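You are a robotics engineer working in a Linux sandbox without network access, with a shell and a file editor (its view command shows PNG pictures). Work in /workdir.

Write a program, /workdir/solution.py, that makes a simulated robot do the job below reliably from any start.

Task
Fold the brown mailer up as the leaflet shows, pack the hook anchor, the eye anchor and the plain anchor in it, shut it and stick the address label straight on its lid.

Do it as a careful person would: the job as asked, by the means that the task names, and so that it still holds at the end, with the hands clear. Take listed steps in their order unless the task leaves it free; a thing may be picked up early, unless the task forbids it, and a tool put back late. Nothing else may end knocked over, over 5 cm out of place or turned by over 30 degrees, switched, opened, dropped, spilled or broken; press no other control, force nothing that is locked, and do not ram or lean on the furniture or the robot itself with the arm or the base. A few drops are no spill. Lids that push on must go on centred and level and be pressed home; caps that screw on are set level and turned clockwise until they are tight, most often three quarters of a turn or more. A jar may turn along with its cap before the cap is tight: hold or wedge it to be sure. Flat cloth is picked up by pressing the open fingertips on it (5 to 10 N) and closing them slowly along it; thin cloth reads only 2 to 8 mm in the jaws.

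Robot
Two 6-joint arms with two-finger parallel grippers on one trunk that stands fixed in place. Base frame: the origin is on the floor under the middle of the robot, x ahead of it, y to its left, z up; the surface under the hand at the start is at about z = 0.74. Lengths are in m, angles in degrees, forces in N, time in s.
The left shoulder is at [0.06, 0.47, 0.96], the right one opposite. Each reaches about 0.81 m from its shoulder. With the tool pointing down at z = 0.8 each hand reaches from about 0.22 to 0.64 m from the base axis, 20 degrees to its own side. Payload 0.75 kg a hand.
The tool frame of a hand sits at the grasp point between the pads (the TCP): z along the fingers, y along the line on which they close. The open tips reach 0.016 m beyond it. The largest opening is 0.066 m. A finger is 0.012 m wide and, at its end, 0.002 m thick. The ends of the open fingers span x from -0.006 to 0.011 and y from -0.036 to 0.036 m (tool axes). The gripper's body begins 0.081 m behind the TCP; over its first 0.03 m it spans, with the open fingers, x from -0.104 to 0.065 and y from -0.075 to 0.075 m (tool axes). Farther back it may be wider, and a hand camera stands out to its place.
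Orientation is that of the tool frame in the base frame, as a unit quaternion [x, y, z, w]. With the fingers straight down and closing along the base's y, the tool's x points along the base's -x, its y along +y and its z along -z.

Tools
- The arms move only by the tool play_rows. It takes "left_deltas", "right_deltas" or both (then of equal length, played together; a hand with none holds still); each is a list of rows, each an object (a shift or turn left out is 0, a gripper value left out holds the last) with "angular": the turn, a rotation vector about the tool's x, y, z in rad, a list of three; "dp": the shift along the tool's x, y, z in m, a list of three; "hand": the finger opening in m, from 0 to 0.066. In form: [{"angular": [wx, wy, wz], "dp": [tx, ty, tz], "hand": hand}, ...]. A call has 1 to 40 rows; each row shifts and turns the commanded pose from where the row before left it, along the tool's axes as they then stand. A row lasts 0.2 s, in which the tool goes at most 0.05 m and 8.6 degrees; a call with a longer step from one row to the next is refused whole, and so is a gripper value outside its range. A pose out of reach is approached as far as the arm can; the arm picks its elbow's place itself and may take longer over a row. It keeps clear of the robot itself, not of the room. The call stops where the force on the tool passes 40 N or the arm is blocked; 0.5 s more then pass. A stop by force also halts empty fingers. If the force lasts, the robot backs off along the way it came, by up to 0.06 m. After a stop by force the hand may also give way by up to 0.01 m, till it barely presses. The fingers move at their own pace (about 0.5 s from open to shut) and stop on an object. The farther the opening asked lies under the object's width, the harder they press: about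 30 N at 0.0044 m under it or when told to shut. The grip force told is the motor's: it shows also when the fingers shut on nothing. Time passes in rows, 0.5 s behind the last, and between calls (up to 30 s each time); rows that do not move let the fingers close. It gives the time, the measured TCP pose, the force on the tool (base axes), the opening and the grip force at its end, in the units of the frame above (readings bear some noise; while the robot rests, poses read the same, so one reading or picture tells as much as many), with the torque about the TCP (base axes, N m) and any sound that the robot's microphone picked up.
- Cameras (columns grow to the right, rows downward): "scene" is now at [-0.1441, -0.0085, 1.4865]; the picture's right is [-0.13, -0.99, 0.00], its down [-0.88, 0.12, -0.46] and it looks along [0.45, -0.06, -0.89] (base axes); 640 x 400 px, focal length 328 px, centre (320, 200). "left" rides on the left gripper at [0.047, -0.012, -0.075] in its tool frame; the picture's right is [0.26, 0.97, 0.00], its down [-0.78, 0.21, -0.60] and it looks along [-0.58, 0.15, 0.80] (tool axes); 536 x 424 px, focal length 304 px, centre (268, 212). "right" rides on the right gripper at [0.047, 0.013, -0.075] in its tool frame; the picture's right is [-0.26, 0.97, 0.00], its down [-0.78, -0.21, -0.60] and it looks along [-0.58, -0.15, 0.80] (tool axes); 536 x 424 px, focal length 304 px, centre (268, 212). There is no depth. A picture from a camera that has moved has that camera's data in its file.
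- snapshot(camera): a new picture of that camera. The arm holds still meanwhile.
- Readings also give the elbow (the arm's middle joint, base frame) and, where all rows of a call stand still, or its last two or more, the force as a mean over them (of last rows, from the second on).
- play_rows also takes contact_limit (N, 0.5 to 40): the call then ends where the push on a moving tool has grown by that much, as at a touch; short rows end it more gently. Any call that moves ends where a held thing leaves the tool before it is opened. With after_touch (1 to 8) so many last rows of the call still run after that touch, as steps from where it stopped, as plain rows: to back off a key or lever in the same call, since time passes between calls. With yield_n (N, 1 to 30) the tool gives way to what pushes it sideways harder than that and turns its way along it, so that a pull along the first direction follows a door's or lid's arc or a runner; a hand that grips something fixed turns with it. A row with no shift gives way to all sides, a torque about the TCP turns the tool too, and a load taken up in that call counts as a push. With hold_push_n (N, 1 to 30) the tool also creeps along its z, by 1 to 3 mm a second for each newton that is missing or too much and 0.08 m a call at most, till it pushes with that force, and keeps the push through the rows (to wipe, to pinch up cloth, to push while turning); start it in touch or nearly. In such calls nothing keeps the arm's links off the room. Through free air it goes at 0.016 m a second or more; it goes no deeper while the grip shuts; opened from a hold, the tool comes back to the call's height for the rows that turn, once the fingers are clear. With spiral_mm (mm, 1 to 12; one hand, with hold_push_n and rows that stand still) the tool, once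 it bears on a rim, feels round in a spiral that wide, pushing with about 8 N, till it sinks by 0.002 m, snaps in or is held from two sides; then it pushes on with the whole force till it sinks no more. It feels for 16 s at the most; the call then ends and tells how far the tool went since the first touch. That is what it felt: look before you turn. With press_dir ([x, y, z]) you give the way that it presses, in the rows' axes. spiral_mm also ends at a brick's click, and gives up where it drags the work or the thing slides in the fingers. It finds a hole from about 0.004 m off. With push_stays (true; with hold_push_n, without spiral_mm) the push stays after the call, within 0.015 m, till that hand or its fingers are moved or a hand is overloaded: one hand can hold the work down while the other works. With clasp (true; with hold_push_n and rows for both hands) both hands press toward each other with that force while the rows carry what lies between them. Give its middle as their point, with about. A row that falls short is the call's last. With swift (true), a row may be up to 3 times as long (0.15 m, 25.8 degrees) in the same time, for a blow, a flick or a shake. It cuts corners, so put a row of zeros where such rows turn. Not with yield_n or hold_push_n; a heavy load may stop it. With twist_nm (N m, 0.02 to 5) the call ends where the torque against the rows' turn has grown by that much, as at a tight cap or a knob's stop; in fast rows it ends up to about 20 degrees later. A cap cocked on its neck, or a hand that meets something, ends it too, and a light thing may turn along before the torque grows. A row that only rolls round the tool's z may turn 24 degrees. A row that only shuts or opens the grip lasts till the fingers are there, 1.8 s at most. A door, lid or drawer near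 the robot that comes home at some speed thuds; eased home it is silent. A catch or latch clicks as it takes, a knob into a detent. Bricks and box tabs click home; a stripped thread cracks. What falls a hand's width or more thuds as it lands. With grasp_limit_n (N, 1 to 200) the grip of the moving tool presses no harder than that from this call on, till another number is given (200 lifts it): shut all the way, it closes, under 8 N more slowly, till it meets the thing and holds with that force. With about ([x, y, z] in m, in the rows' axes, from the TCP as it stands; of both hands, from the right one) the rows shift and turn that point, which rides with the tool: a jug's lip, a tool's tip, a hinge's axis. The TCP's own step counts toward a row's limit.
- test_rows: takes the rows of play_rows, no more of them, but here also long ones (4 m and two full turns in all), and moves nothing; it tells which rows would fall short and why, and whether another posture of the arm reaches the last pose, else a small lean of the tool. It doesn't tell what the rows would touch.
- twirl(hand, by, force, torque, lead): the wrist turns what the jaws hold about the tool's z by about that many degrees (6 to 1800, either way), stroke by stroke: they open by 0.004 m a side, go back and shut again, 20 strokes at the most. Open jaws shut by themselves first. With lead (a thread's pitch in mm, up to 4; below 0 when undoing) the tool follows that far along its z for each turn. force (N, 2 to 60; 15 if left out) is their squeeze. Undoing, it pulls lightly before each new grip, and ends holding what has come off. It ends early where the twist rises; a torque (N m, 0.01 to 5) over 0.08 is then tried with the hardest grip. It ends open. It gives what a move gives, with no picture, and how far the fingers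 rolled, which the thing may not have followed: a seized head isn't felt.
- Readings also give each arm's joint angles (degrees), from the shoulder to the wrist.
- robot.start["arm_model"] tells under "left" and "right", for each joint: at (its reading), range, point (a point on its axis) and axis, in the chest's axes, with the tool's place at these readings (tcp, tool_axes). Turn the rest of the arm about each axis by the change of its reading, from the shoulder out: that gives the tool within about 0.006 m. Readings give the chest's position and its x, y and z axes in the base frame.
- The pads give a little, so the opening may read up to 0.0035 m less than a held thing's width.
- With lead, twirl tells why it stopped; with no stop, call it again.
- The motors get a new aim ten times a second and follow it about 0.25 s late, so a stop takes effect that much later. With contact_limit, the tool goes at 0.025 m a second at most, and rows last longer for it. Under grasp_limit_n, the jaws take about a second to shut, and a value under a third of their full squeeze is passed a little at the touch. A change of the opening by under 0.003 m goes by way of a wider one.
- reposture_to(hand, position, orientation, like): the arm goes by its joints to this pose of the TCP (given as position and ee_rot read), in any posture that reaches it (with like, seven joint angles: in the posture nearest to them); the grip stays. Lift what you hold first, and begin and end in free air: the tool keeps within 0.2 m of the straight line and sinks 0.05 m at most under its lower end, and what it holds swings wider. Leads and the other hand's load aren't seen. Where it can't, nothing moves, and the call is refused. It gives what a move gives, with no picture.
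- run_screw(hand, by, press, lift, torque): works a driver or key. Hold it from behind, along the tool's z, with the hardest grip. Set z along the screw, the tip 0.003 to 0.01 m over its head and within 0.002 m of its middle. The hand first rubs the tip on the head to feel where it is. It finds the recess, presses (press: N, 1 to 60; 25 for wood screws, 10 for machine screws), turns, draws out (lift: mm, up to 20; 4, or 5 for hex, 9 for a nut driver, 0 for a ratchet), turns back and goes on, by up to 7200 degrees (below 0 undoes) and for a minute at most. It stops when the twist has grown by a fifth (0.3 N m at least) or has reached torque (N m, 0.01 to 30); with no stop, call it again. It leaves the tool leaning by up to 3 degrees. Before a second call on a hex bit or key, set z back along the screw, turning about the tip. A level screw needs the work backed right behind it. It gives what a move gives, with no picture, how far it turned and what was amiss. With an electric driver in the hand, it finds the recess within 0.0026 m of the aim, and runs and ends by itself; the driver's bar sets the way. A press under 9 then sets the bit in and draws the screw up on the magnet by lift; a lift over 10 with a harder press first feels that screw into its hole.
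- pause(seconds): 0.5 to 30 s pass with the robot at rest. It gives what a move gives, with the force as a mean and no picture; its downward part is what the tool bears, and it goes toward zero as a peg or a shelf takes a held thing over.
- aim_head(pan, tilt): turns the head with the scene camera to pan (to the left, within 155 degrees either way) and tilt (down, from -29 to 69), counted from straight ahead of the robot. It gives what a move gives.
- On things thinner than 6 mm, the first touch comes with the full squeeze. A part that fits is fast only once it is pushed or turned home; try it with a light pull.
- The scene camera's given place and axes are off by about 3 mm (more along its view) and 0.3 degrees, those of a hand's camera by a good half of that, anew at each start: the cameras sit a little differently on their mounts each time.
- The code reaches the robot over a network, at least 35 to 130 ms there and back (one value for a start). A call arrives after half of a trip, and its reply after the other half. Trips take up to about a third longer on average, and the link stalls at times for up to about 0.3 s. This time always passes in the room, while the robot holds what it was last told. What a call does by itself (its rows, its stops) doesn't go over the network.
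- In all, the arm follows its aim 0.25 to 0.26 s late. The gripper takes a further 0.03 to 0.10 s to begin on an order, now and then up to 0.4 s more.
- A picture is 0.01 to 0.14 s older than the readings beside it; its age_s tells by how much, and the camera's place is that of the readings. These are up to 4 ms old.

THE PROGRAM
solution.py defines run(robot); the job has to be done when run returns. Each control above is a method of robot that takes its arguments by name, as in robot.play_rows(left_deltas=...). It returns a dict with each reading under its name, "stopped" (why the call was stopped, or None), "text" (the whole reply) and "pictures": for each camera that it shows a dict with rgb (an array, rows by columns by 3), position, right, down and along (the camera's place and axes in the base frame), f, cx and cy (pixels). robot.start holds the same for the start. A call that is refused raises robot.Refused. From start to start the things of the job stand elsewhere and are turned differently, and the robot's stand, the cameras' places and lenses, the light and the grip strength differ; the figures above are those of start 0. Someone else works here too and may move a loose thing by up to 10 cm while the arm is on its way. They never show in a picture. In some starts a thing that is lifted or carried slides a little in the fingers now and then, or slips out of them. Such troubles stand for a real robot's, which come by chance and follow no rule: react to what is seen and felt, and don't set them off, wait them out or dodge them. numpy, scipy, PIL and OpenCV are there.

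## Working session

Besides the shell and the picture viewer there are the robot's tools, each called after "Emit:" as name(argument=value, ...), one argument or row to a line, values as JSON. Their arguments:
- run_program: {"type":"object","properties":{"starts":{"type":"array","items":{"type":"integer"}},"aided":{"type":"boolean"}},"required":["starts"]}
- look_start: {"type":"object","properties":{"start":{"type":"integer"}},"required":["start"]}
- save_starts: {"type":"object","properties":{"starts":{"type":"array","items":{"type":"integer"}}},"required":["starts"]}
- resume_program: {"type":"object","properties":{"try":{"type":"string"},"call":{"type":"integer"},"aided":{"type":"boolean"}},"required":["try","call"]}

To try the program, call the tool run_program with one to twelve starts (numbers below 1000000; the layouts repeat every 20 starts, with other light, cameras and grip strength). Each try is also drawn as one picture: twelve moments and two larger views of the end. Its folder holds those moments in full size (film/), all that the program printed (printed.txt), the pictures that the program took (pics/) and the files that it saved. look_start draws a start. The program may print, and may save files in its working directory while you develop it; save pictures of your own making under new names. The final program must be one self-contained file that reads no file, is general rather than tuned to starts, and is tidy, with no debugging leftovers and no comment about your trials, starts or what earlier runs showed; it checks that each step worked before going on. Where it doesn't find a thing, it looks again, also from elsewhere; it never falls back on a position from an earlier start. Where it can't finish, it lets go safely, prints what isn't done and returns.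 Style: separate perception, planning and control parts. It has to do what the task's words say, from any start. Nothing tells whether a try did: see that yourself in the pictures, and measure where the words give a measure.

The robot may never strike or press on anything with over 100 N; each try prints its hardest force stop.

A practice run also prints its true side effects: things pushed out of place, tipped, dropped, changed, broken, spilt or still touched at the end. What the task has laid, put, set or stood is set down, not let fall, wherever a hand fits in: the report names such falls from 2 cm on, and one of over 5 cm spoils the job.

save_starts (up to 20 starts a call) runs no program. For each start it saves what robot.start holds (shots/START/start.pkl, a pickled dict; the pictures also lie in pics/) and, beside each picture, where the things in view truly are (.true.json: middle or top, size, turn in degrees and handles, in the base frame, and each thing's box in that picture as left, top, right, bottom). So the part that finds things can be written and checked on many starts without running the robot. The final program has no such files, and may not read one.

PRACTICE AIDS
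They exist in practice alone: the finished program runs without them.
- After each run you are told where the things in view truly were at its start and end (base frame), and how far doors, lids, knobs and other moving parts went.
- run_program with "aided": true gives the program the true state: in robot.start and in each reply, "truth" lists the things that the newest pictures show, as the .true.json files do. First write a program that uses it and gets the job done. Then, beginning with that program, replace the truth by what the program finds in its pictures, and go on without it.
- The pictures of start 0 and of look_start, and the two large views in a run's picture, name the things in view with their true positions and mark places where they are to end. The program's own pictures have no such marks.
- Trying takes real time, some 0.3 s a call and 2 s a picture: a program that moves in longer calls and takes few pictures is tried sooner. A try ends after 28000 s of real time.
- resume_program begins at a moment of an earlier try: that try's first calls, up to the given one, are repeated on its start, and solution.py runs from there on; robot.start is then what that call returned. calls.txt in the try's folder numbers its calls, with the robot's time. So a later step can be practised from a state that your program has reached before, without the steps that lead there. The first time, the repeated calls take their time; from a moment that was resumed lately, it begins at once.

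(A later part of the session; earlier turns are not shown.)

```bash
cd /workdir && cat src/c_plan.py
```

```text
# ======================================================================================
# Planning: the hands' manoeuvres
# ======================================================================================

# A way point of the fingertips' midpoint; what is left out stays as it was. Speed is in
# mm a row, and force is what the tips are to exert there.
Way = namedtuple('Way', 'p R gap speed force', defaults=(None,) * 5)

# A manoeuvre of one hand, with the sign of its wrist's bend: the ways to where it looks,
# from there close to the work, of the work itself and away from it.
Plan = namedtuple('Plan', 'side wrist hover near work leave', defaults=((),) * 3)

OPEN = 66.0
LET_UP = Way(force=0 * Z)


def still(rows):
    return [Way()] * rows


def backed(pose, distance):
    """Where the fingertips are when drawn back along the fingers."""
    return pose.p - distance * pose.R[:, 2]


def outward(side, tilt, roll, azimuth=0):
    """A hand that leans out to its own side, or by the azimuth toward the robot."""
    away = cos(azimuth) * side * V - sin(azimuth) * U
    return turn(np.cross(Z, away), tilt) @ turn(Z, side * roll) @ tool(Z, side * U)


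def astride(side, tilt, pitch=0):
    """A hand that closes across a side wall, with its housing away from the lid."""
    return turn(V, pitch) @ tool(lean(side * V, tilt), -V)


def plan_park(side):
    """Out of the scene camera's view, in the base frame."""
    return Plan(side, 1, [Way(vec(330, side * 420, 1000), tool(Z, V), OPEN, force=0 * Z)])


def plan_views(side):
    """Looks at the flat blank from three ways, by which the arm's joints are gauged."""
    views = (((-10, 130, 110), (0, 0.25, 1), V), ((10, 120, 70), (0.25, 0.7, 1), side * U),
             ((45, 130, 85), (0, 0.5, 1), V))
    flip = vec(1, side, 1)
    return [Plan(side, 1, [Way(flip * p, tool(flip * back, closing), OPEN)]) for p, back, closing in views]


def plan_inspections(side):
    """Looks at one side of the mailer from several ways."""
    return [Plan(side, 1, [Way(vec(u, side * v, z), outward(side, tilt, 0), OPEN)])
            for u, v, z, tilt in ((0, 175, 140, 20), (20, 200, 220, 30), (-30, 210, 130, 5))]


def plan_hold(side, u, v, tilt, closing=-V):
    """Holds the card down with the shut fingertips."""
    R = tool(lean(side * V, tilt), closing)
    return Plan(side, 1, [Way(vec(u, v, 95), R, OPEN)], [Way(vec(u, v, 70), gap=0), Way(vec(u, v, 20))],
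                [Way(vec(u, v, 5), speed=5), Way(force=-18 * Z)],
                [LET_UP, Way(vec(u, v, 70), speed=20), Way(vec(u, v, 95), gap=OPEN)])


def plan_side_hold(side):
    """The other hand holds the base down while a side is worked on."""
    return {RIGHT: plan_hold(LEFT, -13, 55, 25), LEFT: plan_hold(RIGHT, -13, -35, 20)}[side]


def plan_nip(side, u, edge, angle, closing, tilt):
    """Bends up a flat edge: one fingertip stands on the card, the other presses on its rim."""
    out, heel, start = side * V, vec(u, side * (edge - 61), CARD), -2.6

    def way(bend, span, height=0, **more):
        R = turn(np.cross(out, Z), bend)
        return Way(heel + R @ out * span / 2 + height * Z, R @ tool(lean(-U, tilt), closing), **more)

    return Plan(
        side, 1, [way(start, OPEN, 70, gap=OPEN), way(start, OPEN, 18)], [way(start, OPEN, 8)],
        [way(start, OPEN, 1, speed=3), Way(force=-15 * Z), way(start, 61, gap=52), *still(3),
         *[way(bend, 60.5) for bend in steps(start, angle, 3)], *still(20)],
        [Way(gap=OPEN), Way(), LET_UP, way(angle, 70, 22, speed=8), way(angle / 2, 62, 75)])


def plan_ear_nip(end):
    return plan_nip(RIGHT, 80 * end, 148, 28, V, 10 if end == BACK else 0)


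def plan_side_nip(side):
    return plan_nip(side, -6, INNER_END, 38, -V, 10)


# A wall's angle, its ear's, and the slant of the hand on the ear, while the wall is raised.
WALL_STATIONS = {
    FRONT: [(15, 45, 15), (30, 44, 25), (50, 32, 35), (70, 20, 45), (90, -4, 55), (110, -20, 55),
            (130, -28, 55), (156, -28, 55)],
    BACK: [(20, 42, 35), (35, 30, 35), (50, 18, 35), (70, 5, 35), (90, 0, 35), (110, -5, 35),
           (130, -15, 35), (145, -23, 35), (161, -33, 35)]}


def ear_grip(end, wall, ear, slant):
    place = folded(('ear', end, RIGHT), {WALLS[end]: wall, ('ear', end, RIGHT): ear})
    return place @ Pose(vec(80 * end, -118, CARD / 2), tool(end * sin(slant) * U - cos(slant) * V, Z))


def plan_ear_scoop(end, bend=12):
    """Slips a finger under a wall's bent-up right ear, lifts the ear and pinches it."""
    first, gap, low = WALL_STATIONS[end][0], 36, 26 * sin(min(bend, 15))
    R = ear_grip(end, first[0] + (5 if end == BACK else 0), 45, first[2]).R

    def way(angle, radius, height=0, **more):
        finger = turn(-U, angle) @ vec(0, -radius, height) + vec(80 * end, -EAR_V, CARD / 2)
        return Way(finger + R[:, 1] * gap / 2, R, **more)

    return Plan(
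        RIGHT, -end, [way(0, 65, 90, gap=gap), way(0, 65, 16)], [way(0, 65, low + 2)],
        [way(0, 62, low, speed=3), way(0, 48, low, speed=3),
         *[way(angle, radius, -1.5, speed=6) for angle, radius in ((15, 45), (30, 38), (45, 24))],
         Way(ear_grip(end, 0, 48, 0).p, gap=4, speed=4), Way(*ear_grip(end, *first), 0, 4), *still(2)])


def plan_ear_pinch(end, wall, ear):
    """Pinches the right ear of a wall that is already part of the way up."""
    grip = ear_grip(end, wall, ear, np.interp(wall, (45, 70), (70, 45)))
    return Plan(RIGHT, -end, [Way(backed(grip, 60) + 30 * Z, grip.R, OPEN), Way(backed(grip, 55))],
                [Way(backed(grip, 35), gap=36)], [Way(grip.p, speed=8), Way(gap=0), *still(2)])


def plan_wall(end, start=15):
    """Swings a wall by its pinched ear so far over that it springs back to upright."""
    slant = WALL_STATIONS[end][-1][2]
    push = {FRONT: 0, BACK: 5}[end] * turn(V, -end * 150) @ Z
    ways = [Way(*ear_grip(end, *station), speed=4, force=push * (station[0] > 120))
            for station in WALL_STATIONS[end] if station[0] > min(start + 10, 80)]
    back = [Way(*ear_grip(end, wall, ear, slant), speed=6) for wall, ear in ((130, -20), (110, -10), (90, 0))]
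    return Plan(RIGHT, -end, [ways[0]._replace(gap=0)], ways[:2], ways[2:],
                [LET_UP, Way(gap=14), Way(), *back, Way(gap=30), Way(), Way(backed(back[-1], 50), speed=10)])


def plan_ear(end, side):
    """Sweeps an ear into the box with the shut fingers, far enough for it to stay across."""
    angles = (-15, 30, 60, 90, 125, 150)
    table = {FRONT: ((5, 0, -5, -10, -10, -10), (40, 40, 40, 38, 35, 35), (24, 13, 6, 5, 6, 6)),
             BACK: ((0, 0, 10, 10, 20, 25), (45, 45, 45, 45, 50, 50), (22, 11, 7, 5, 3, 4))}[end]

    def way(angle, speed):
        azimuth, tilt, behind = (np.interp(angle, angles, row) for row in table)
        swung = turn(Z, side * end * angle) @ vec(end * behind, side * 44, 16)
        return Way(vec(end * WALL_U, side * EAR_V, 0) + swung, outward(side, tilt, -60, azimuth),
                   speed=speed)

    start, out = way(-18, 9), side * V
    back = [way(angle, 15) for angle in (125, 100, 75, 60)]
    return Plan(
        side, -1, [Way(start.p + 30 * out + 80 * Z, start.R, 0), Way(start.p + 30 * out + 25 * Z)],
        [Way(start.p + 12 * out + 8 * Z), Way(start.p)],
        [way(angle, 9) for angle in (0, 15, 30, 45, 60, 75, 90, 108, 125, 138, 150)],
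        back + [Way(back[-1].p + 35 * out + 40 * Z), *plan_ear_view(side).hover])


def plan_ear_view(side):
    return Plan(side, -1, [Way(vec(0, side * 190, 90), outward(side, 43, -60), OPEN)])


GRIP_U = -8             # where along a side wall it is handled


def finger_way(side, v, z, R, gap, speed=None, inner=False):
    """The way that puts the outer, or the inner, fingertip at a place across a side."""
    return Way(vec(GRIP_U, side * v, z) + (-1 if inner else 1) * side * R[:, 1] * gap / 2, R, gap, speed)


def plan_side_scoop(side):
    """Slips a finger under a side's bent-up end and stands the whole side up."""
    R = astride(side, 33)

    def way(angle, radius, speed):
        return finger_way(side, SIDE_V + radius * cos(angle) + 1.5 * sin(angle),
                          1.5 + radius * sin(angle) - 1.5 * cos(angle), R, OPEN, speed)

    return Plan(
        side, -1, [finger_way(side, 230, z, R, OPEN) for z in (70, 25)],
        [finger_way(side, 228, 4, R, OPEN, 10)],
        [finger_way(side, 208, 4, R, OPEN, 4), way(8, 108, 6), way(15, 108, 6),
         *[way(angle, 106, 10) for angle in (25, 35, 45, 55, 65, 75, 83, 90)], *still(20)],
        [way(75, 106, 15), way(60, 106, 15), way(45, 106, 15), way(42, 135, 15)])


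def plan_side_roll(side, outer=39, top=0, inner=15):
    """Rolls a side, which stands at these angles, over the ears and down inside."""
    def way(v, z, tilt, gap, speed=6):
        R = outward(side, tilt, np.interp(v, (110, 190), (-90, -70)))
        return finger_way(side, v, z, R, gap, speed, inner=True)

    def behind(angle, gap=52):
        angles = {('outer', side): angle, ('top', side): top, ('inner', side): inner}
        _, v, z = folded(('inner', side), angles)(vec(0, side * (INNER_V + 38), -4))
        return way(side * v, z, 25, gap, 10)

    # The inner fingertip's place, the hand's tilt and the gap, by how far the side is curled.
    curling = {20: (83, 98, 25, 52), 45: (68, 88, 25, 52), 66: (58, 76, 25, 54), 100: (50, 62, 25, 57),
               120: (51, 45, 21, 54), 140: (55, 28, 16, 50), 160: (62, 19, 12, 43), 170: (76, 22, 8, 28),
               180: (89, 30, 5, 12)}
    start = behind(outer - 12)
    return Plan(
        side, 1, [way(190, 140, 15, OPEN, 20), way(200, 110, 20, OPEN, 20)],
        [start._replace(p=start.p + 40 * Z + 28 * side * V, speed=20), start],
        [*map(behind, steps(outer - 12, 90, 12)),
         *[way(*station) for curl, station in curling.items() if curl > min(top + inner, 110)],
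         Way(vec(GRIP_U, side * 95, 30), astride(side, 5), 0), *still(2)])


def plan_side_lock(side, force):
    """Pinches a rolled side and rocks the hand, which wipes the tabs down into their slots."""
    return Plan(
        side, 1, [Way(vec(GRIP_U, side * 95, 33), astride(side, 6), 13, 6)], [],
        [Way(gap=0), *still(3), Way(force=-force * Z), Way(R=astride(side, 0)), Way(R=astride(side, -7)),
         Way()],
        [Way(gap=14, force=0 * Z), Way(R=astride(side, 0), gap=26),
         Way(vec(GRIP_U, side * 95, 90), speed=15), *plan_inspections(side)[0].hover])


def plan_seat(side):
    """Presses a rolled side wall down on its top."""
    return Plan(side, 1, [Way(vec(GRIP_U, side * 95, 90), astride(side, 8), OPEN)],
                [Way(vec(GRIP_U, side * 92, 70), astride(side, 5), 3), Way()],
                [Way(vec(GRIP_U, side * 91, 61), speed=4), Way(force=-26 * Z), Way()],
                [LET_UP, Way(vec(GRIP_U, side * 95, 110))])


def plan_carry(side, path):
    """Pinches a rolled side wall and slides the mailer through poses in its own frame."""
    grip = Pose(vec(GRIP_U, side * 95, 34), astride(side, 0))
    return Plan(side, 1, [Way(grip.p + 56 * Z, grip.R, OPEN)],
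                [Way(grip.p + 36 * Z, gap=26), Way(grip.p, speed=15)],
                [Way(gap=0), *still(2), *[Way(*pose @ grip, speed=12) for pose in path], Way()],
                [Way(gap=26), Way(), Way(path[-1](grip.p + 56 * Z), speed=15)])


def plan_drag(side, press, path):
    """Presses on the card at a pose and slides the mailer through poses in its own frame."""
    points = [pose(press.p) for pose in [WORLD, *path]]
    ways = [Way(b, speed=8, force=-7 * Z + 3.5 * at_most(b - a, 1)) for a, b in zip(points, points[1:])]
    return Plan(side, 1, [Way(press.p + 90 * Z, press.R, OPEN)],
                [Way(press.p + 60 * Z, gap=0), Way(press.p + 12 * Z)],
                [Way(press.p, speed=4), Way(force=-7 * Z), *ways, Way(), Way(force=-7 * Z)],
                [LET_UP, Way(points[-1] + 90 * Z, speed=20)])


def plan_pick(R, height):
    """Grips an anchor, in its own frame, whose axis lies at this height."""
    grip, back = vec(0, 0, max(height - 6, 3.5)), -R[:, 2]
    return Plan(RIGHT, 1, [Way(vec(25, 0, 100) + 30 * R[:, 0], R, OPEN)],
                [Way(grip + 35 * back, gap=36), Way(grip + 14 * back, speed=10)],
                [Way(grip, speed=4), Way(gap=0), *still(2)],
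                [Way(grip + 20 * Z, speed=8), Way(grip + 80 * Z)])


# Where each anchor's middle is laid (toward the lid, and toward its head), and how far the
# hand leans from the lid for it.
BERTHS = {'hook': (29, 8, 26), 'eye': (-12, 8, 2), 'plain': (8, -25, 15)}


def plan_put(anchor, closing, head):
    """Lays an anchor in the box, with its head toward the side `head`."""
    u, v, tilt = BERTHS[anchor.name]
    R, p = tool(lean(-U, tilt), closing), vec(u, head * (v + GRIP - anchor.length / 2), 7)
    back = -R[:, 2]
    return Plan(RIGHT, 1, [Way(vec(-25, -260, 90), R), Way(vec(-25, -170, 90)), Way(p + 85 * back),
                           Way(p + 30 * back, speed=15)],
                [Way(p + 10 * back, speed=8)], [Way(p, speed=3), Way()],
                [Way(gap=24), Way(), Way(p + 40 * back, speed=10), Way(p + 95 * back),
                 Way(vec(-25, -170, 100)), Way(vec(-25, -260, 110))])


def plan_put_back(pick):
    """Sets an anchor down again where it was picked."""
    grip, R = pick.work[0].p, pick.hover[0].R
    return Plan(RIGHT, 1, [Way(grip + 80 * Z, R)], [Way(grip + 20 * Z)], [Way(grip, speed=4), Way()],
                [Way(gap=36), Way(), Way(grip - 60 * R[:, 2], speed=10)])


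def plan_peek():
    """Looks down into the open mailer."""
    return Plan(RIGHT, 1, [Way(vec(-25, -170, 150), tool(lean(-U, 10), -V), OPEN), Way(vec(-10, -12, 150))],
                leave=[Way(vec(-25, -200, 150))])


def lid_angles(tilt, wings=0, flap=0):
    """Crease angles with the lid tilted from upright toward shut."""
    back = np.interp(tilt, (-30, -6, 5), (60, 84, 90))
    return {'back': back, 'lid': tilt + 90 - back, 'flap': flap,
            ('wing', LEFT): wings, ('wing', RIGHT): wings}


def plan_wing_bend(side, tilt):
    """Pinches a wing of the lid and bends it in; the two hands take turns at going far."""
    def grip(angle):
        return folded(('wing', side), lid_angles(tilt, angle)) @ Pose(
            vec(LID_U + 72, side * (WING_V + 28), CARD / 2), tool(cos(25) * U + sin(25) * side * V, -side * Z))

    angles = {LEFT: (20, 45, 50, 50, 50, 50, 85, 116, 116, 85, 58),
              RIGHT: (20, 50, 85, 116, 116, 85, 58, 58, 58, 58, 58)}[side]
    start = grip(0)
    return Plan(side, 1, [Way(backed(start, 60) + 20 * side * V, start.R, OPEN)],
                [Way(backed(start, 40), gap=40), Way(start.p, speed=15)],
                [Way(gap=0), *still(2), Way(force=-6 * Z), *[Way(*grip(a), speed=5) for a in angles]],
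                [Way(gap=30, force=0 * Z), Way(), Way(backed(grip(58), 50), speed=15),
                 Way(vec(20, side * 200, 220), outward(side, 30, 0))])


def plan_flap(tilt):
    """Pinches the tuck flap and bends it, but no more than leaves it the spring that holds
    the lid shut."""
    def grip(angle):
        return folded('flap', lid_angles(tilt, 0, angle)) @ Pose(
            vec(FLAP_U + 24, -40, CARD / 2), tool(cos(25) * U - sin(25) * V, Z))

    start = grip(0)
    return Plan(RIGHT, 1, [Way(vec(40, -130, 240), start.R, OPEN), Way(backed(start, 42))],
                [Way(start.p, gap=40, speed=15)],
                [Way(gap=0), *still(2), Way(force=-7 * Z),
                 *[Way(*grip(a), speed=5) for a in steps(0, 108, 15)], *still(20)],
                [*[Way(*grip(a), speed=8) for a in (90, 75, 58)], Way(gap=30, force=0 * Z), Way(),
                 Way(backed(grip(58), 45), speed=15), Way(backed(grip(58), 45) - 150 * V)])


def plan_wing_squeeze(side, tilt):
    """Squeezes a bent wing flat against the lid, so that it springs back to just past square."""
    def way(angle):
        places = fold(lid_angles(tilt, angle))
        point = places['lid'].inv(places['wing', side](vec(LID_U + 56, side * (WING_V + 34), -1)))
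        gap = point[2] + np.interp(angle, (110, 150), (13, 2))
        hand = Pose(point - gap / 2 * Z, tool(cos(62) * U + sin(62) * side * V, -side * Z))
        return Way(*places['lid'] @ hand, gap, 5)

    start = way(55)
    return Plan(side, 1, [Way(vec(40, side * 180, 200), outward(side, 40, 0), OPEN),
                          Way(backed(start, 45), start.R)],
                [Way(backed(start, 15), gap=start.gap, speed=10)],
                [*map(way, (55, 65, 80, 95, 110, 130, 150, 165)), Way(gap=4), *still(15)],
                [*map(way, (150, 130, 110, 90)), Way(backed(way(90), 40), speed=15),
                 Way(vec(20, side * 210, 200), outward(side, 30, 0))])


def plan_shut(tilt):
    """Swings the lid down with one finger behind it and one bending the flap in, then
    presses it home."""
    def hand(pitch):
        return turn(V, -pitch) @ tool(lean(-V, 18), -U)

    def cage(lid, flap, pitch, gap):
        point = folded('flap', lid_angles(lid, 0, flap))(vec(FLAP_U + 30, -10, 0))
        return Way(point - hand(pitch)[:, 1] * (gap / 2 + 1), hand(pitch), gap, 5)

    def press(lid, pitch, gap):
        point = folded('lid', lid_angles(lid))(vec(FLAP_U - 32, -10, 0))
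        return Way(point + hand(pitch)[:, 1] * (gap / 2 + 1), hand(pitch), gap, 4)

    swing = ((tilt, 60, -4, 48), (5, 72, -4, 48), (15, 86, -4, 46), (25, 99, -4, 42), (35, 106, 0, 36),
             (50, 108, 10, 37), (60, 108, 18, 38), (66, 107, 22, 38), (71, 104, 24, 39))
    swing = [swing[0], *[station for station in swing[1:] if station[0] > tilt + 3]]
    start, end = cage(*swing[0]), press(90, 0, 60)
    return Plan(RIGHT, 1, [Way(vec(50, -150, 225), hand(0), 48)],
                [start._replace(p=backed(start, 20), speed=25)],
                [*[cage(*station) for station in swing], press(72, 5, 45), press(76, 0, 60),
                 press(82, 0, 60), end, Way(force=-10 * Z), Way()],
                [LET_UP, Way(end.p + 15 * Z, speed=4), Way(end.p + 50 * Z), Way(vec(-20, -190, 150))])


LID_TOP = 59.5
LABEL_SPOT = planar(0, -20)
LABEL_DIP, LABEL_AHEAD = 37, 27     # how a peeled label hangs, and its middle from the fingertips
SHOWN = vec(-14, -20, 125)          # where the fingertips hold it to be looked at


def dipping(angle):
    """A hand that points along x and down, and closes from above and below."""
    return tool(sin(angle) * Z - cos(angle) * U, -Z)


def plan_peel():
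    """Pinches the label's free end, in the label's frame, and peels it up off the feeder."""
    return Plan(LEFT, -1, [Way(vec(-44, 0, 90), dipping(33), OPEN), Way(vec(-48, 0, 30))],
                [Way(vec(-43, 0, 16), gap=30, speed=10), Way(vec(-42, 0, 0), speed=8)],
                [Way(vec(-28, 0, 0), speed=5), Way(gap=0), *still(2)],
                [Way(vec(x, 0, z), speed=5) for x, z in ((-30, 12), (-36, 28), (-46, 48), (-60, 70))])


def plan_show():
    """The left hand holds the label over the lid, and the right hand's camera looks at it."""
    return (Plan(LEFT, -1, [Way(SHOWN + vec(0, 170, 15), dipping(32)), Way(SHOWN)]),
            Plan(RIGHT, 1, [Way(vec(35, -55, 175), outward(RIGHT, 12, 0), OPEN)]))


def plan_lay(held):
    """Lays the label on the lid far end first; `held` is how it lies off in the fingers."""
    site = LABEL_SPOT @ held.inv
    R = site.R @ dipping(32)
    path = [site(vec(u, 0, z)) for u, z in ((-14, 110), (-14, 99), (-20, 88), (-24, 77), (-26, 67))]
    end = path[-1] - 4 * R[:, 1]
    return Plan(LEFT, -1, [Way(path[0] + 12 * Z, R)], [Way(path[0], speed=6)],
                [Way(p, speed=3) for p in path[1:]],
                [Way(end, gap=8), Way(), Way(end - 15 * site.R[:, 0], speed=3),
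                 Way(end - 28 * site.R[:, 0] + 8 * Z, speed=3), Way(vec(-45, 60, 140)), Way(vec(-30, 200, 160))])


def dab(u, force):
    return [LET_UP, Way(LABEL_SPOT(vec(u, 0, LID_TOP + 6)), speed=10),
            Way(LABEL_SPOT(vec(u, 0, LID_TOP)), speed=4), Way(force=-force * Z), Way()]


def lifted(u):
    return [LET_UP, Way(LABEL_SPOT(vec(u, 0, LID_TOP + 7)), speed=7)]


def plan_tack():
    """Presses the laid part of the label on, and holds it while the other hand lets go."""
    R = outward(RIGHT, 38, 0, -15)
    return Plan(RIGHT, 1, [Way(LABEL_SPOT(vec(35, -50, 120)), R, 0)],
                [Way(LABEL_SPOT(vec(25, 0, 75)), speed=15)],
                dab(25, 8) + lifted(25) + dab(2, 10), lifted(2) + [Way(LABEL_SPOT(vec(10, -20, 100)))])


def plan_smooth():
    """Presses the label on all over, from its far end."""
    work = []
    for gap in (10, 38):
        for u in steps(44, -35, 10):
            work += [Way(gap=gap), *dab(u, 11), *lifted(u)]
    return Plan(RIGHT, 1, [Way(LABEL_SPOT(vec(35, 0, 100)), astride(RIGHT, 0), 10)],
                [Way(LABEL_SPOT(vec(35, 0, 70)), speed=15)], work, [Way(vec(-20, -190, 150))])


# ======================================================================================
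# Planning: where on the table the mailer is worked on
# ======================================================================================

MOUNTING_PLATE = Block(on_table(0, 0), vec(180, 700), 90)       # the robot's own
JOINT_MARGIN = vec(3, 4, 18, 7, 6, 7)


def stations(plan):
    """The fingertips' poses, gaps and forces along a plan."""
    last, result = Way(gap=0, force=0 * Z), []
    for way in (*plan.hover, *plan.near, *plan.work, *plan.leave):
        last = Way(*(old if new is None else new for old, new in zip(last, way)))
        if way.p is not None or way.R is not None or way.force is not None:
            result.append((Pose(last.p, last.R), last.gap, last.force))
    return result


def poses_of(plan, frame=WORLD):
    return [frame @ pose for pose, _, _ in stations(plan)]


def reachable(side, wrist, poses, margin=JOINT_MARGIN):
    q = postures(side, poses[0]).get(wrist)
    return allowed(q, margin) and follow(side, q, poses, margin) is not None


def within_reach(plan, frame):
    """Whether the arm can follow a plan, and is never told to push into its own stand."""
    if not reachable(plan.side, plan.wrist, poses_of(plan, frame)):
        return False
    for pose, gap, force in stations(plan):
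        q = postures(plan.side, frame @ pose)[plan.wrist]
        command = forward(plan.side, q + give(plan.side, q, frame.R @ force))
        if MOUNTING_PLATE.distance(command(hand_points(gap))).min() < 5:
            return False
    return True


def swept(plans):
    """Points that the hands pass through."""
    return np.vstack([pose(hand_points(gap)) for plan in plans for pose, gap, _ in stations(plan)])


def card_points(angles):
    places = fold(angles)
    return np.vstack([places[name](np.linspace(a, b, 2 + int(np.linalg.norm(b - a) / 15)))
                      for name in NAMES for a, b, _ in MARKS[name]])


def clearance(points, obstacles):
    return min(obstacle.distance(points).min() for obstacle in obstacles)


def choose_site(here, wish, angles, plans, obstacles, tolerance):
    """A place near the wished one with room and reach for the plans; None if here will do."""
    card, hands = card_points(angles), swept(plans)
    hands = hands[(hands[:, 2] < 105) & (np.linalg.norm(hands[:, :2], axis=1) > 110)]
    hands = np.vstack([np.unique(np.round(hands / 3) * 3, axis=0), 0 * Z])

    def detour(site):
        return np.sum(np.r_[(site.p - wish.p)[:2] / (30, 45), wrap(site.yaw - wish.yaw) / 10] ** 2)

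    def crowding(site):
        room = min(clearance(site(card), obstacles),
                   clearance(site(hands), [*obstacles, MOUNTING_PLATE]))
        return (max(16 - room, 0) / 4) ** 2

    def fits(site):
        return all(within_reach(plan, site) for plan in plans)

    best, least = None, crowding(here) + detour(here) / 2 - tolerance if fits(here) else 30
    sites = [on_table(wish.p[0] + x, wish.p[1] + y, wish.yaw + yaw) for x in range(-48, 49, 12)
             for y in range(-72, 73, 12) for yaw in range(-20, 21, 5)]
    for site in sorted(sites, key=detour):
        if detour(site) >= least:
            break
        cost = detour(site) + crowding(site)
        if cost < least and fits(site):
            best, least = site, cost
    return best


def choose_route(start, goal, angles, obstacles):
    """Poses by which the mailer slides to the goal: straight, or by a place to turn at."""
    card = card_points(angles)
    middle = planar(*(card.min(0) + card.max(0))[:2] * 0.3)

    def route(*via):
        poses = [pose @ middle for pose in (start, *via, goal)]
        return [pose @ middle.inv for pose in in_steps(poses, 25, 6)]

    def room(poses):
        return min(clearance(pose(card), obstacles) for pose in poses)

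    enough = min(room([start, goal]) - 2, 8)
    if room(route()) >= enough:
        return route()
    pivots = [goal.p + vec(x, y, 0) for x in range(-30, 61, 30) for y in range(-90, 61, 30)]
    routes = [route(Pose(p, start.R), Pose(p, goal.R)) for p in pivots]
    return max(routes, key=lambda poses: min(room(poses), enough) - 0.1 * len(poses))


def choose_presses(route, obstacles):
    """Where the hands press the flat blank to drag it, and how much of a route they can go."""
    spots = [vec(u, side * v, CARD) for side in HAND for u, v in (
        (0, 135), (0, 190), (-82, 120), (82, 120), (-85, 40), (85, 40), (170, 40), (175, 110))]
    upright, hand = tool(Z, V), hand_points(0)

    def fine(side, p):
        return (275 < p[0] < 520 and clearance(Pose(p, upright)(hand), obstacles) > 0
                and allowed(postures(side, Pose(p, upright)).get(1), JOINT_MARGIN))

    tracks = [np.array([pose(spot) for pose in route]) for spot in spots]
    fines = {side: np.array([[fine(side, p) for p in track] for track in tracks]) for side in HAND}
    options = []
    for a, b in product(range(len(spots)), repeat=2):
        good = fines[LEFT][a] & fines[RIGHT][b] & ((tracks[a] - tracks[b])[:, 1] > 185)
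        count, span = np.cumprod(good).sum(), np.linalg.norm(spots[a] - spots[b])
        if span > 230:
            options.append((count, -abs(span - 280), a, b))
    count, _, a, b = max(options)
    R = route[0].R.T @ upright
    return {LEFT: Pose(spots[a], R), RIGHT: Pose(spots[b], R)}, route[:count]


def choose_packing(anchor, place, height, mailer, angles):
    """The plans to pick an anchor from its place and to lay it in the mailer, or None."""
    card = mailer(card_points(angles))
    card = card[card[:, 2] > TABLE + 30]
    inward = np.sign(place.R[:, 1] @ (shoulder(RIGHT) - place.p)) * V
    options = []
    for tilt, closing, turned in product((0, 12, 24), (V, -V), (-U, U)):
        R = tool(lean(inward, tilt), closing)
        pick = plan_pick(R, height)
        put = plan_put(anchor, turned, np.sign(V @ tool(Z, turned) @ R.T @ U))
        hand, entry = place(swept([pick])), poses_of(put, mailer)[0]
        room = min(cdist(hand, card).min(), MOUNTING_PLATE.distance(hand).min() + 15)
        spin = np.degrees(np.linalg.norm(rotvec((place.R @ R).T @ entry.R)))
        if reachable(RIGHT, 1, poses_of(pick, place) + poses_of(put, mailer)):
            options.append((max(35 - room, 0) + tilt / 3 + spin / 30, len(options), (pick, put)))
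    return min(options)[2] if options else None
```

```bash
cd /workdir && cat src/c_control.py src/z_dev.py
```

```text
# ======================================================================================
# Control
# ======================================================================================

class Failed(Exception):
    """A step of the job could not be done."""


JOINT_LAG = vec(0.40, 0.60, 0.58, 0.25, 0.2, 0.4)       # degrees lost to friction


class Arm:
    """What is known of one arm; makes the rows that bring it to true poses."""

    def __init__(self, side, reading):
        self.side, self.name = side, HAND[side]
        self.offsets = np.zeros(6)      # true joint angles less the read ones
        self.bias = np.zeros(6)         # commanded lead that makes up for sag
        self.update(reading)
        self.gap = min(self.width, OPEN)
        self.resync()
        self.unsure = False             # whether its command is only guessed

    def update(self, reading):
        name = self.name
        self.read = Pose(1000 * vec(*reading[name + '_position']),
                         Rotation.from_quat(reading[name + '_ee_rot']).as_matrix())
        self.width = 1000 * reading[name + '_width']
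        self.felt = vec(*reading[name + '_ft_force'])
        q = np.delete(reading[name + '_joint angles'], 2)
        J = jacobian(self.side, q) * np.pi / 180
        self.q = q + np.linalg.pinv(J) @ (self.read(TIP) - forward(self.side, q).p)

    def aim(self, q):
        """The command under which the joints come to rest at these readings."""
        return forward(self.side, q + self.bias) @ Pose(-TIP, np.eye(3))

    def resync(self):
        """After a stop, the arm has sagged from the pose that it took as its command."""
        self.command = self.aim(self.q)
        self.goal, self.q_goal = self.pose, self.q
        self.slack, self.force, self.unsure = np.zeros(6), np.zeros(3), True

    def is_off(self, shift, spin):
        """Whether the hand rests more than so many mm or degrees from its goal."""
        error = self.goal.inv @ self.pose
        return np.linalg.norm(error.p) > shift or np.degrees(np.linalg.norm(rotvec(error.R))) > spin

    def calibrate(self, offsets):
        self.offsets = offsets
        self.goal = forward(self.side, self.q_goal + offsets)

    @property
    def pose(self):
        return forward(self.side, self.q + self.offsets)

    def row_to(self, goal, gap, force):
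        q = inverse(self.side, goal, self.q_goal)
        if not allowed(q):
            raise Failed(f'a pose is out of the {self.name} arm\'s reach')
        q = q - self.offsets
        self.slack = np.clip(self.slack + (q - self.q_goal) / 0.08, -1, 1)
        if force.any() and np.allclose(q, self.q_goal):
            self.slack *= 0.3
        command = self.aim(q + JOINT_LAG * self.slack + give(self.side, q, force))
        step = self.command.inv @ command
        shift, spin = at_most(step.p, 49), at_most(rotvec(step.R), np.radians(8.5))
        self.command = self.command @ Pose(shift, from_rotvec(spin))
        self.goal, self.q_goal, self.gap, self.force = goal, q, gap, force
        return {'dp': (shift / 1000).tolist(), 'angular': spin.tolist(), 'hand': float(np.clip(gap / 1000, 0, 0.066))}

    def learn(self):
        """Leads the joints by what they still lack, and takes up their friction that way."""
        if not self.force.any():
            lack = self.q_goal - self.q
            self.bias = np.clip(self.bias + 0.7 * np.clip(lack, -2, 2), -4, 4)
            self.slack = np.where(np.abs(lack) > 0.2 * JOINT_LAG, np.sign(lack), self.slack)


class Arms:
    """Moves the hands along way points given in a frame of choice."""

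    SPEED, TURN_RATE, FORCE_RATE, MOST_ROWS = 35.0, 6.5, 6.0, 40
    LEAST_GAP_CHANGE = 3.2

    def __init__(self, robot):
        self.robot = robot
        self.arm = {side: Arm(side, robot.start) for side in HAND}
        self.frame = WORLD
        self.clicks = 0

    def at(self, side):
        """Where the fingertips are, by the readings."""
        return self.frame.inv @ self.arm[side].pose

    def goal(self, side):
        return self.frame.inv @ self.arm[side].goal

    def take(self, reply):
        for arm in self.arm.values():
            arm.update(reply)
        self.clicks += reply['text'].count('click')
        return reply

    def wait(self, seconds):
        self.take(self.robot.pause(seconds=seconds))

    def spelled_out(self, side, ways, count):
        """`count` way points with nothing left out, in the base frame."""
        arm, frame = self.arm[side], self.frame
        path = [Way(*arm.goal, arm.gap, None, arm.force)]
        for way in (list(ways) + [Way()] * count)[:count]:
            last = path[-1]
            path.append(Way(last.p if way.p is None else frame(way.p),
                            last.R if way.R is None else frame.R @ way.R,
                            last.gap if way.gap is None else way.gap, way.speed or self.SPEED,
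                            last.force if way.force is None else frame.R @ way.force))
        return path[1:]

    def rows(self, legs):
        """The rows that bring each hand to its next way point, all in the same time."""
        starts, count = {}, 1
        for side, way in legs.items():
            arm = self.arm[side]
            spin = rotvec(arm.goal.R.T @ way.R)
            starts[side] = arm.goal, spin, arm.gap, arm.force
            count = max(count, np.linalg.norm(way.p - arm.goal.p) / way.speed,
                        np.degrees(np.linalg.norm(spin)) / self.TURN_RATE,
                        np.linalg.norm(way.force - arm.force) / self.FORCE_RATE)
        rows = []
        for share in steps(0, 1, 1 / (count - 1e-6)):
            rows.append({})
            for side, (pose, spin, gap, force) in starts.items():
                way = legs[side]
                goal = Pose(pose.p + share * (way.p - pose.p), pose.R @ from_rotvec(share * spin))
                jumps = max(abs(way.gap - gap) // self.LEAST_GAP_CHANGE, 1)
                rows[-1][side] = self.arm[side].row_to(
                    goal, gap + round(share * jumps) / jumps * (way.gap - gap),
                    force + share * (way.force - force))
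        return rows

    def send(self, legs, **options):
        """Plays the legs. Gives None, or why they were stopped and in which leg."""
        before = {side: copy(arm) for side, arm in self.arm.items()}
        try:
            rows = [(index, row) for index, leg in enumerate(legs) for row in self.rows(leg)]
        except Failed:
            self.arm = before
            raise
        for first in range(0, len(rows), self.MOST_ROWS):
            batch = rows[first:first + self.MOST_ROWS]
            deltas = {HAND[side] + '_deltas': [row[side] for _, row in batch] for side in legs[0]}
            reply = self.take(self.robot.play_rows(**deltas, **options))
            if reply['stopped']:
                number = re.search(r'row (\d+)', reply['stopped'])
                index, row = batch[min(int(number[1]) if number else 1, len(batch)) - 1]
                for side, arm in self.arm.items():
                    arm.resync()
                    arm.gap = 1000 * row[side]['hand'] if side in row else arm.gap
                return reply['stopped'], index
        return None

    def home_in(self, ways):
        """Makes up for rows that the robot has cut short, with hands that are in free air."""
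        off = {side: way for side, way in ways.items() if self.arm[side].is_off(12, 4)}
        for side in off:
            self.arm[side].resync()
        if off and self.send([{side: way._replace(speed=12) for side, way in off.items()}]):
            return False
        for side in ways:
            self.arm[side].learn()
        return not any(self.arm[side].is_off(12, 4) for side in ways)

    def play(self, paths, learn=False, carrying=False, **options):
        """Plays way points for one or both hands together. Tells whether all were played.

        Card that slides out from between the fingers stops a call; that is played on."""
        count = max(map(len, paths.values()))
        pressing = [side for side, arm in self.arm.items() if arm.force.any()]
        full = {side: self.spelled_out(side, paths.get(side, ()), count)
                for side in {*paths, *pressing}}
        sides, first = list(paths), 0
        for _ in range(8):
            stop = self.send([{side: full[side][i] for side in sides} for i in range(first, count)],
                             **options)
            if stop is None:
                return not learn or self.home_in({side: full[side][-1] for side in paths})
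            if carrying or 'left the tool' not in stop[0]:
                break
            sides, first = list(full), first + stop[1]
        return False

    def move(self, side, *ways, **options):
        return self.play({side: ways}, **options)

    def reposture(self, side, q):
        """Goes by the joints to these true joint angles."""
        arm = self.arm[side]
        tcp = forward(side, q - arm.offsets) @ Pose(-TIP, np.eye(3))
        self.take(self.robot.reposture_to(
            hand=arm.name, position=(tcp.p / 1000).tolist(),
            orientation=Rotation.from_matrix(tcp.R).as_quat().tolist(),
            like=np.insert(q - arm.offsets, 2, 0).tolist()))
        arm.bias = np.clip(arm.bias, -1, 1) * [1, 1, 1, 0, 0, 0]
        arm.resync()
        arm.command, arm.unsure = tcp, False

    def turn_over(self, side, q):
        """Goes to these joint angles at once, or in two swings if one would be too wide."""
        try:
            self.reposture(side, q)
        except self.robot.Refused:
            halfway = (self.arm[side].q + q) / 2
            halfway[4] = np.copysign(max(abs(halfway[4]), 15), halfway[4])
            self.reposture(side, halfway)
            self.reposture(side, q)

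    def can_go(self, side, *poses, wrist=None):
        """Whether a hand can go straight through poses, ending with this bend of the wrist."""
        arm = self.arm[side]
        q = follow(side, arm.q_goal + arm.offsets, [arm.goal] + [self.frame @ pose for pose in poses])
        return q is not None and wrist in (None, np.sign(q[4]))


# ---------------------------------------------------------------- development harness
import pickle, glob, sys, time, traceback
np.set_printoptions(precision=1,suppress=True,linewidth=200)
SH={'front wall':('F','front'),'back wall':('B','back'),'lid':('Lid','lid'),'tuck flap':('T','flap'),'left front ear':('lfe',('ear',-1,1)),'right front ear':('rfe',('ear',-1,-1)),'left back ear':('lbe',('ear',1,1)),'right back ear':('rbe',('ear',1,-1)),'left outer wall':('Lo',('outer',1)),'right outer wall':('Ro',('outer',-1)),'left wall top':('Lt',('top',1)),'right wall top':('Rt',('top',-1)),'left inner wall':('Li',('inner',1)),'right inner wall':('Ri',('inner',-1)),'left lid wing':('lw',('wing',1)),'right lid wing':('rw',('wing',-1))}
VERBOSE=()
class Spy:
    def __init__(s,robot,n=0):
        s.r=robot; s.start=robot.start; s.n=n; s.Refused=robot.Refused; s.T={}; s.seen=set(); s.note(robot.start); s.last=robot.start
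    def note(s,r):
        if 'truth' in r:
            s.seen={t['name'] for t in r['truth']}
            for t in r['truth']: s.T[t['name']]=t
    def __getattr__(s,k):
        f=getattr(s.r,k)
        def g(**a):
            try: r=f(**a)
            except s.Refused as e: print('  !! refused',k,str(e)[:300]); raise
            s.n+=1; s.note(r); s.pic=r['pictures'][a['camera']] if k=='snapshot' else None; s.last=r if 'clock' in r else s.last
            x=[l for l in r['text'].split('\n') if any(w in l for w in('short','sound','click','thud','heard'))]
            if k!='snapshot' and 'job' in LAST:
                o=f'{s.n} {k} t={s.last["clock"]:.0f}'
                for side in HAND:
                    arm=copy(LAST['job'].arms.arm[side]); arm.update(s.last); c=inverse(side,arm.command@Pose(TIP,np.eye(3)),arm.q); fr=LAST['job'].arms.frame
                    o+=f"\n   {arm.name[0]} {fr.inv(arm.pose.p)} e{fr.R.T@(arm.pose.p-arm.goal.p)} F{fr.R.T@arm.felt} w{arm.width:.1f} q{arm.q.round()} c-q{None if c is None else c-arm.q} b{arm.bias}"
                o+='\n   '+truths(s,NAMES)+''.join(f" | {k_[:5]} {np.round(1000*vec(*t['centre']))} {t.get('yaw')} {t.get('tilt') or ''}" for k_,t in s.T.items() if k_ in s.seen and k_ in('brown mailer','orange sample tray','label feeder','address label','hook anchor','eye anchor','plain anchor'))
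                open('trace.txt','a').write(o+'\n')
            if VERBOSE and k!='snapshot':
                print('     >',s.n,k,[l[:200] for l in r['text'].split('\n') if not re.match(r'(left|right)_|chest|head|clock',l)])
                for side in VERBOSE:
                    arm=LAST['job'].arms.arm[side]; arm.update(r); c=postures(side,arm.command@Pose(TIP,np.eye(3)))[np.sign(arm.q[4])]
                    print('       q',arm.q,'cmd-q',wrap(c-arm.q),'bias',arm.bias,'off',arm.offsets,'j3',r[arm.name+'_joint angles'][2])
            if r['stopped'] or x: print('  !!',s.n,(r['stopped'] or '')[:130],[l[:150] for l in x if l not in (r['stopped'] or '')])
            return r
        return g
    def box(s):
        t=s.T['brown mailer']; return on_table(1000*t['centre'][0],1000*t['centre'][1],t['yaw']+90)
CLASSES={c.__name__:c for c in (Arm,Arms,Eyes,Hands,Belief,Job,Pose,Block)}
def pack(x):
    if isinstance(x,(Pose,Block)): return {'@nt':type(x).__name__,'v':[pack(v) for v in x]}
    if isinstance(x,dict): return {k:pack(v) for k,v in x.items()}
    if isinstance(x,list): return [pack(v) for v in x]
    if isinstance(x,(Arm,Belief)): return {'@ob':type(x).__name__,'v':pack(x.__dict__)}
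    return x
def unpack(x):
    if isinstance(x,dict) and '@nt' in x: return CLASSES[x['@nt']](*map(unpack,x['v']))
    if isinstance(x,dict) and '@ob' in x: o=object.__new__(CLASSES[x['@ob']]); o.__dict__=unpack(x['v']); return o
    if isinstance(x,dict): return {k:unpack(v) for k,v in x.items()}
    if isinstance(x,list): return [unpack(v) for v in x]
    return x
def plain(o): return pack({k:({a.name for a in v} if k=='picked' else v) for k,v in o.__dict__.items() if not isinstance(v,(Spy,Arms,Eyes,Hands,Belief))})
def save(job,index):
    s=job.arms.robot
    pickle.dump(dict(arms=plain(job.arms),eyes=plain(job.eyes),job=plain(job),belief=pack(job.belief.__dict__),T=s.T,index=index),open(f'st{s.n}.pkl','wb'))
def load(robot,run_,n):
    d=pickle.load(open(glob.glob(f'/workdir/runs/{run_}*/st{n}.pkl')[0],'rb')); job=Job(Spy(robot,n)); job.arms.robot.T={**d['T'],**job.arms.robot.T}
    for k,o in (('arms',job.arms),('eyes',job.eyes),('job',job),('belief',job.belief)): o.__dict__.update(unpack(d[k]))
    job.picked={a for a in ANCHORS if a.name in job.picked}
    return job,d['index']
def report(B,s,before=None):
    o=''
    if 'brown mailer' in s.seen:
        t=s.box(); e=t.inv@B.place; o+=f' err({e.p[0]:.1f},{e.p[1]:.1f},{e.p[2]:.1f},{e.yaw:.1f}) at({t.p[0]:.0f},{t.p[1]:.0f},{wrap(t.yaw):.0f})'
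        if s.T['brown mailer']['tilt']: o+=f" TILT{s.T['brown mailer']['tilt']}"
    for k,(v,key) in SH.items():
        if 'brown mailer '+k in s.seen:
            t=s.T['brown mailer '+k]['now']; b=B.angles[key]
            if abs(t-b)>4 or (before is not None and before[key]>4.5) or (key=='back' and t>1 and before is not None and LAST.get('B')!=round(t) and not LAST.update(B=round(t))): o+=f" {v}{b:.0f}/{t:.0f}"+('?' if B.doubts[key]>5 else '')
        elif B.doubts[key]>=5 or (before is not None and before[key]>4.5): o+=f" {v}{B.angles[key]:.0f}"+('?' if B.doubts[key]>5 else '')
    return o
def squeeze(p): return {**p,'rgb':cv2.imencode('.png',np.asarray(p['rgb']))[1]}
LAST={}
_track=track
def track(*a,**k):
    LAST['fit']=f=_track(*a,**k); return f
def logged(name):
    f=getattr(Belief,name)
    def g(self,view,*a):
        s=LAST['spy']; before=dict(self.doubts); state=pack(dict(self.__dict__)); t=time.process_time(); LAST['depth']=LAST.get('depth',0)+1
        state=pickle.loads(pickle.dumps(state))
        try: ok=f(self,view,*a)
        finally: LAST['depth']-=1
        if not LAST['depth']:
            fit=LAST['fit']; who='search' if name=='search' else CAMERAS[a[0]]
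            pickle.dump(dict(pic=squeeze(s.pic),belief=state,args=pack(list(a)),T=s.T,seen=s.seen,kind=name,gap=LAST['job'].arms.arm[a[0]].width if name=='see' and a[0] else 0),open(f'v{s.n}.pkl','wb'))
            print(f"{s.n} {who} {'ok' if ok else 'NO'} {fit.score:.2f}/{fit.pieces}"+report(self,s,before)+(f' {time.process_time()-t:.0f}s' if name=='search' else ''))
        return ok
    setattr(Belief,name,g)
logged('see'); logged('search')
_play=Hands.play
def truths(s,keys):
    o=''
    for k,(v,key) in SH.items():
        if key in keys and 'brown mailer '+k in s.T: o+=f" {v}={s.T['brown mailer '+k]['now']:.0f}"+('' if 'brown mailer '+k in s.seen else '~')
    return o
SPLIT={}
def play(self,part,*plans,**k):
    caller=sys._getframe(1); key=(caller.f_code.co_name,part,len(getattr(plans[0],part)))
    if key in SPLIT and not k.pop('piece',0):
        cuts=[0,*SPLIT[key],key[2]]
        for a,b in zip(cuts,cuts[1:]): play(self,part,*[p._replace(**{part:getattr(p,part)[a:b]}) for p in plans],**k)
        return
    try: _play(self,part,*plans,**k)
    finally:
        if part in LOGPARTS:
            A=self.arms; fr=sys._getframe(1); names=[]
            while fr and fr.f_code.co_name not in('attempt','counted'): names.append(f'{fr.f_code.co_name}:{fr.f_lineno}'); fr=fr.f_back
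            o=f'{A.robot.n}   {part} {names[-1] if names else ""}'
            for p in plans:
                side=p.side; x=A.at(side).p; e=x-A.goal(side).p; F=A.frame.R.T@A.arm[side].felt
                o+=f" {HAND[side][0]}({x[0]:.0f},{x[1]:.0f},{x[2]:.0f}) e({e[0]:.1f},{e[1]:.1f},{e[2]:.1f}) F({F[0]:.0f},{F[1]:.0f},{F[2]:.0f}) w{A.arm[side].width:.1f}"
            if part=='work':
                o+=truths(A.robot,[n for n,d in self.eyes.belief.doubts.items() if d==UNKNOWN])
                if 'brown mailer' in A.robot.seen:
                    e=A.frame.inv@A.robot.box(); t=A.robot.T['brown mailer']['tilt']
                    if t or SPLIT: o+=f' box({e.p[0]:.0f},{e.p[1]:.0f},{e.yaw:.0f}) tilt{t}'
            if part=='work' or max(np.linalg.norm(A.at(p.side).p-A.goal(p.side).p) for p in plans)>(4 if part=='near' else 12): print(o)
Hands.play=play; LOGPARTS=('work','near','hover','leave')
_resync=Arm.resync
def resync(self):
    if sys._getframe(1).f_code.co_name=='home_in': e=self.goal.inv@self.pose; print(f'  ~~ {LAST["spy"].n} {self.name} off',e.p,np.degrees(rotvec(e.R)))
    _resync(self)
Arm.resync=resync
def spy_on(name,truth):
    f=globals()[name]
    def g(view,*a,**k):
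        r=f(view,*a,**k); s=LAST['spy']; score,pose=r if name=='find_anchor' else (0,r)
        if name!='find_feeder' or a:
            pickle.dump(dict(pic=squeeze(s.pic),pose=pack(view.pose),args=pack([tuple(x)[:1] if isinstance(x,Anchor) else x for x in a]),T=s.T,kind=name),open(f'f{s.n}.pkl','wb'))
        t=truth(s,a); o=''
        if pose is not None and t is not None: e=t.inv@pose; o=f'err({e.p[0]:.1f},{e.p[1]:.1f},{e.p[2]:.1f},{e.yaw:.1f})'
        if name!='find_feeder' or a or pose is None or (t is not None and np.linalg.norm(e.p)>8): print(f'{s.n} {name} {score:.2f}',None if pose is None else pose.p.round(),o)
        return r
    globals()[name]=g
def t_anchor(s,a):
    if a[0].name+' anchor' not in s.seen: return None
    t=s.T[a[0].name+' anchor']; d=vec(cos(t['yaw']),sin(t['yaw']),0); return Pose(1000*vec(*t['centre'])+(33-a[0].length/2)*d,turn(Z,t['yaw']))
def t_label(s,a):
    if 'address label' not in s.seen: return None
    t=s.T['address label']; return Pose(1000*vec(*t['centre']),turn(Z,t['yaw']+90))
spy_on('find_anchor',t_anchor); spy_on('find_feeder',t_label); spy_on('find_label',t_label)
def run(robot):
    job,first=load(robot,*RESUME) if RESUME else (Job(Spy(robot)),0)
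    LAST['job']=job; s=LAST['spy']=job.arms.robot; steps_=job.steps(); summary=[]
    for index in range(first,len(steps_)):
        name,step=steps_[index]
        if UNTIL and UNTIL in name: break
        save(job,index); print(f'## {s.n} {name} t={s.last["clock"]:.0f}'); count=[0]
        def counted(): count[0]+=1; step()
        try: ok=job.attempt(name,counted)
        except Exception: traceback.print_exc(file=sys.stdout); ok=False
        if count[0]!=1 or not ok: summary.append(f'{name} x{count[0]}'+('' if ok else ' FAILED'))
        if not ok: break
    else: index+=1
    save(job,index)
    try: job.hands.park()
    except Exception as e: print(e)
    print('\n'*3+' '*2200); print('END',s.n,f'step {index}/{len(steps_)} t={s.last["clock"]:.0f}',summary)
```

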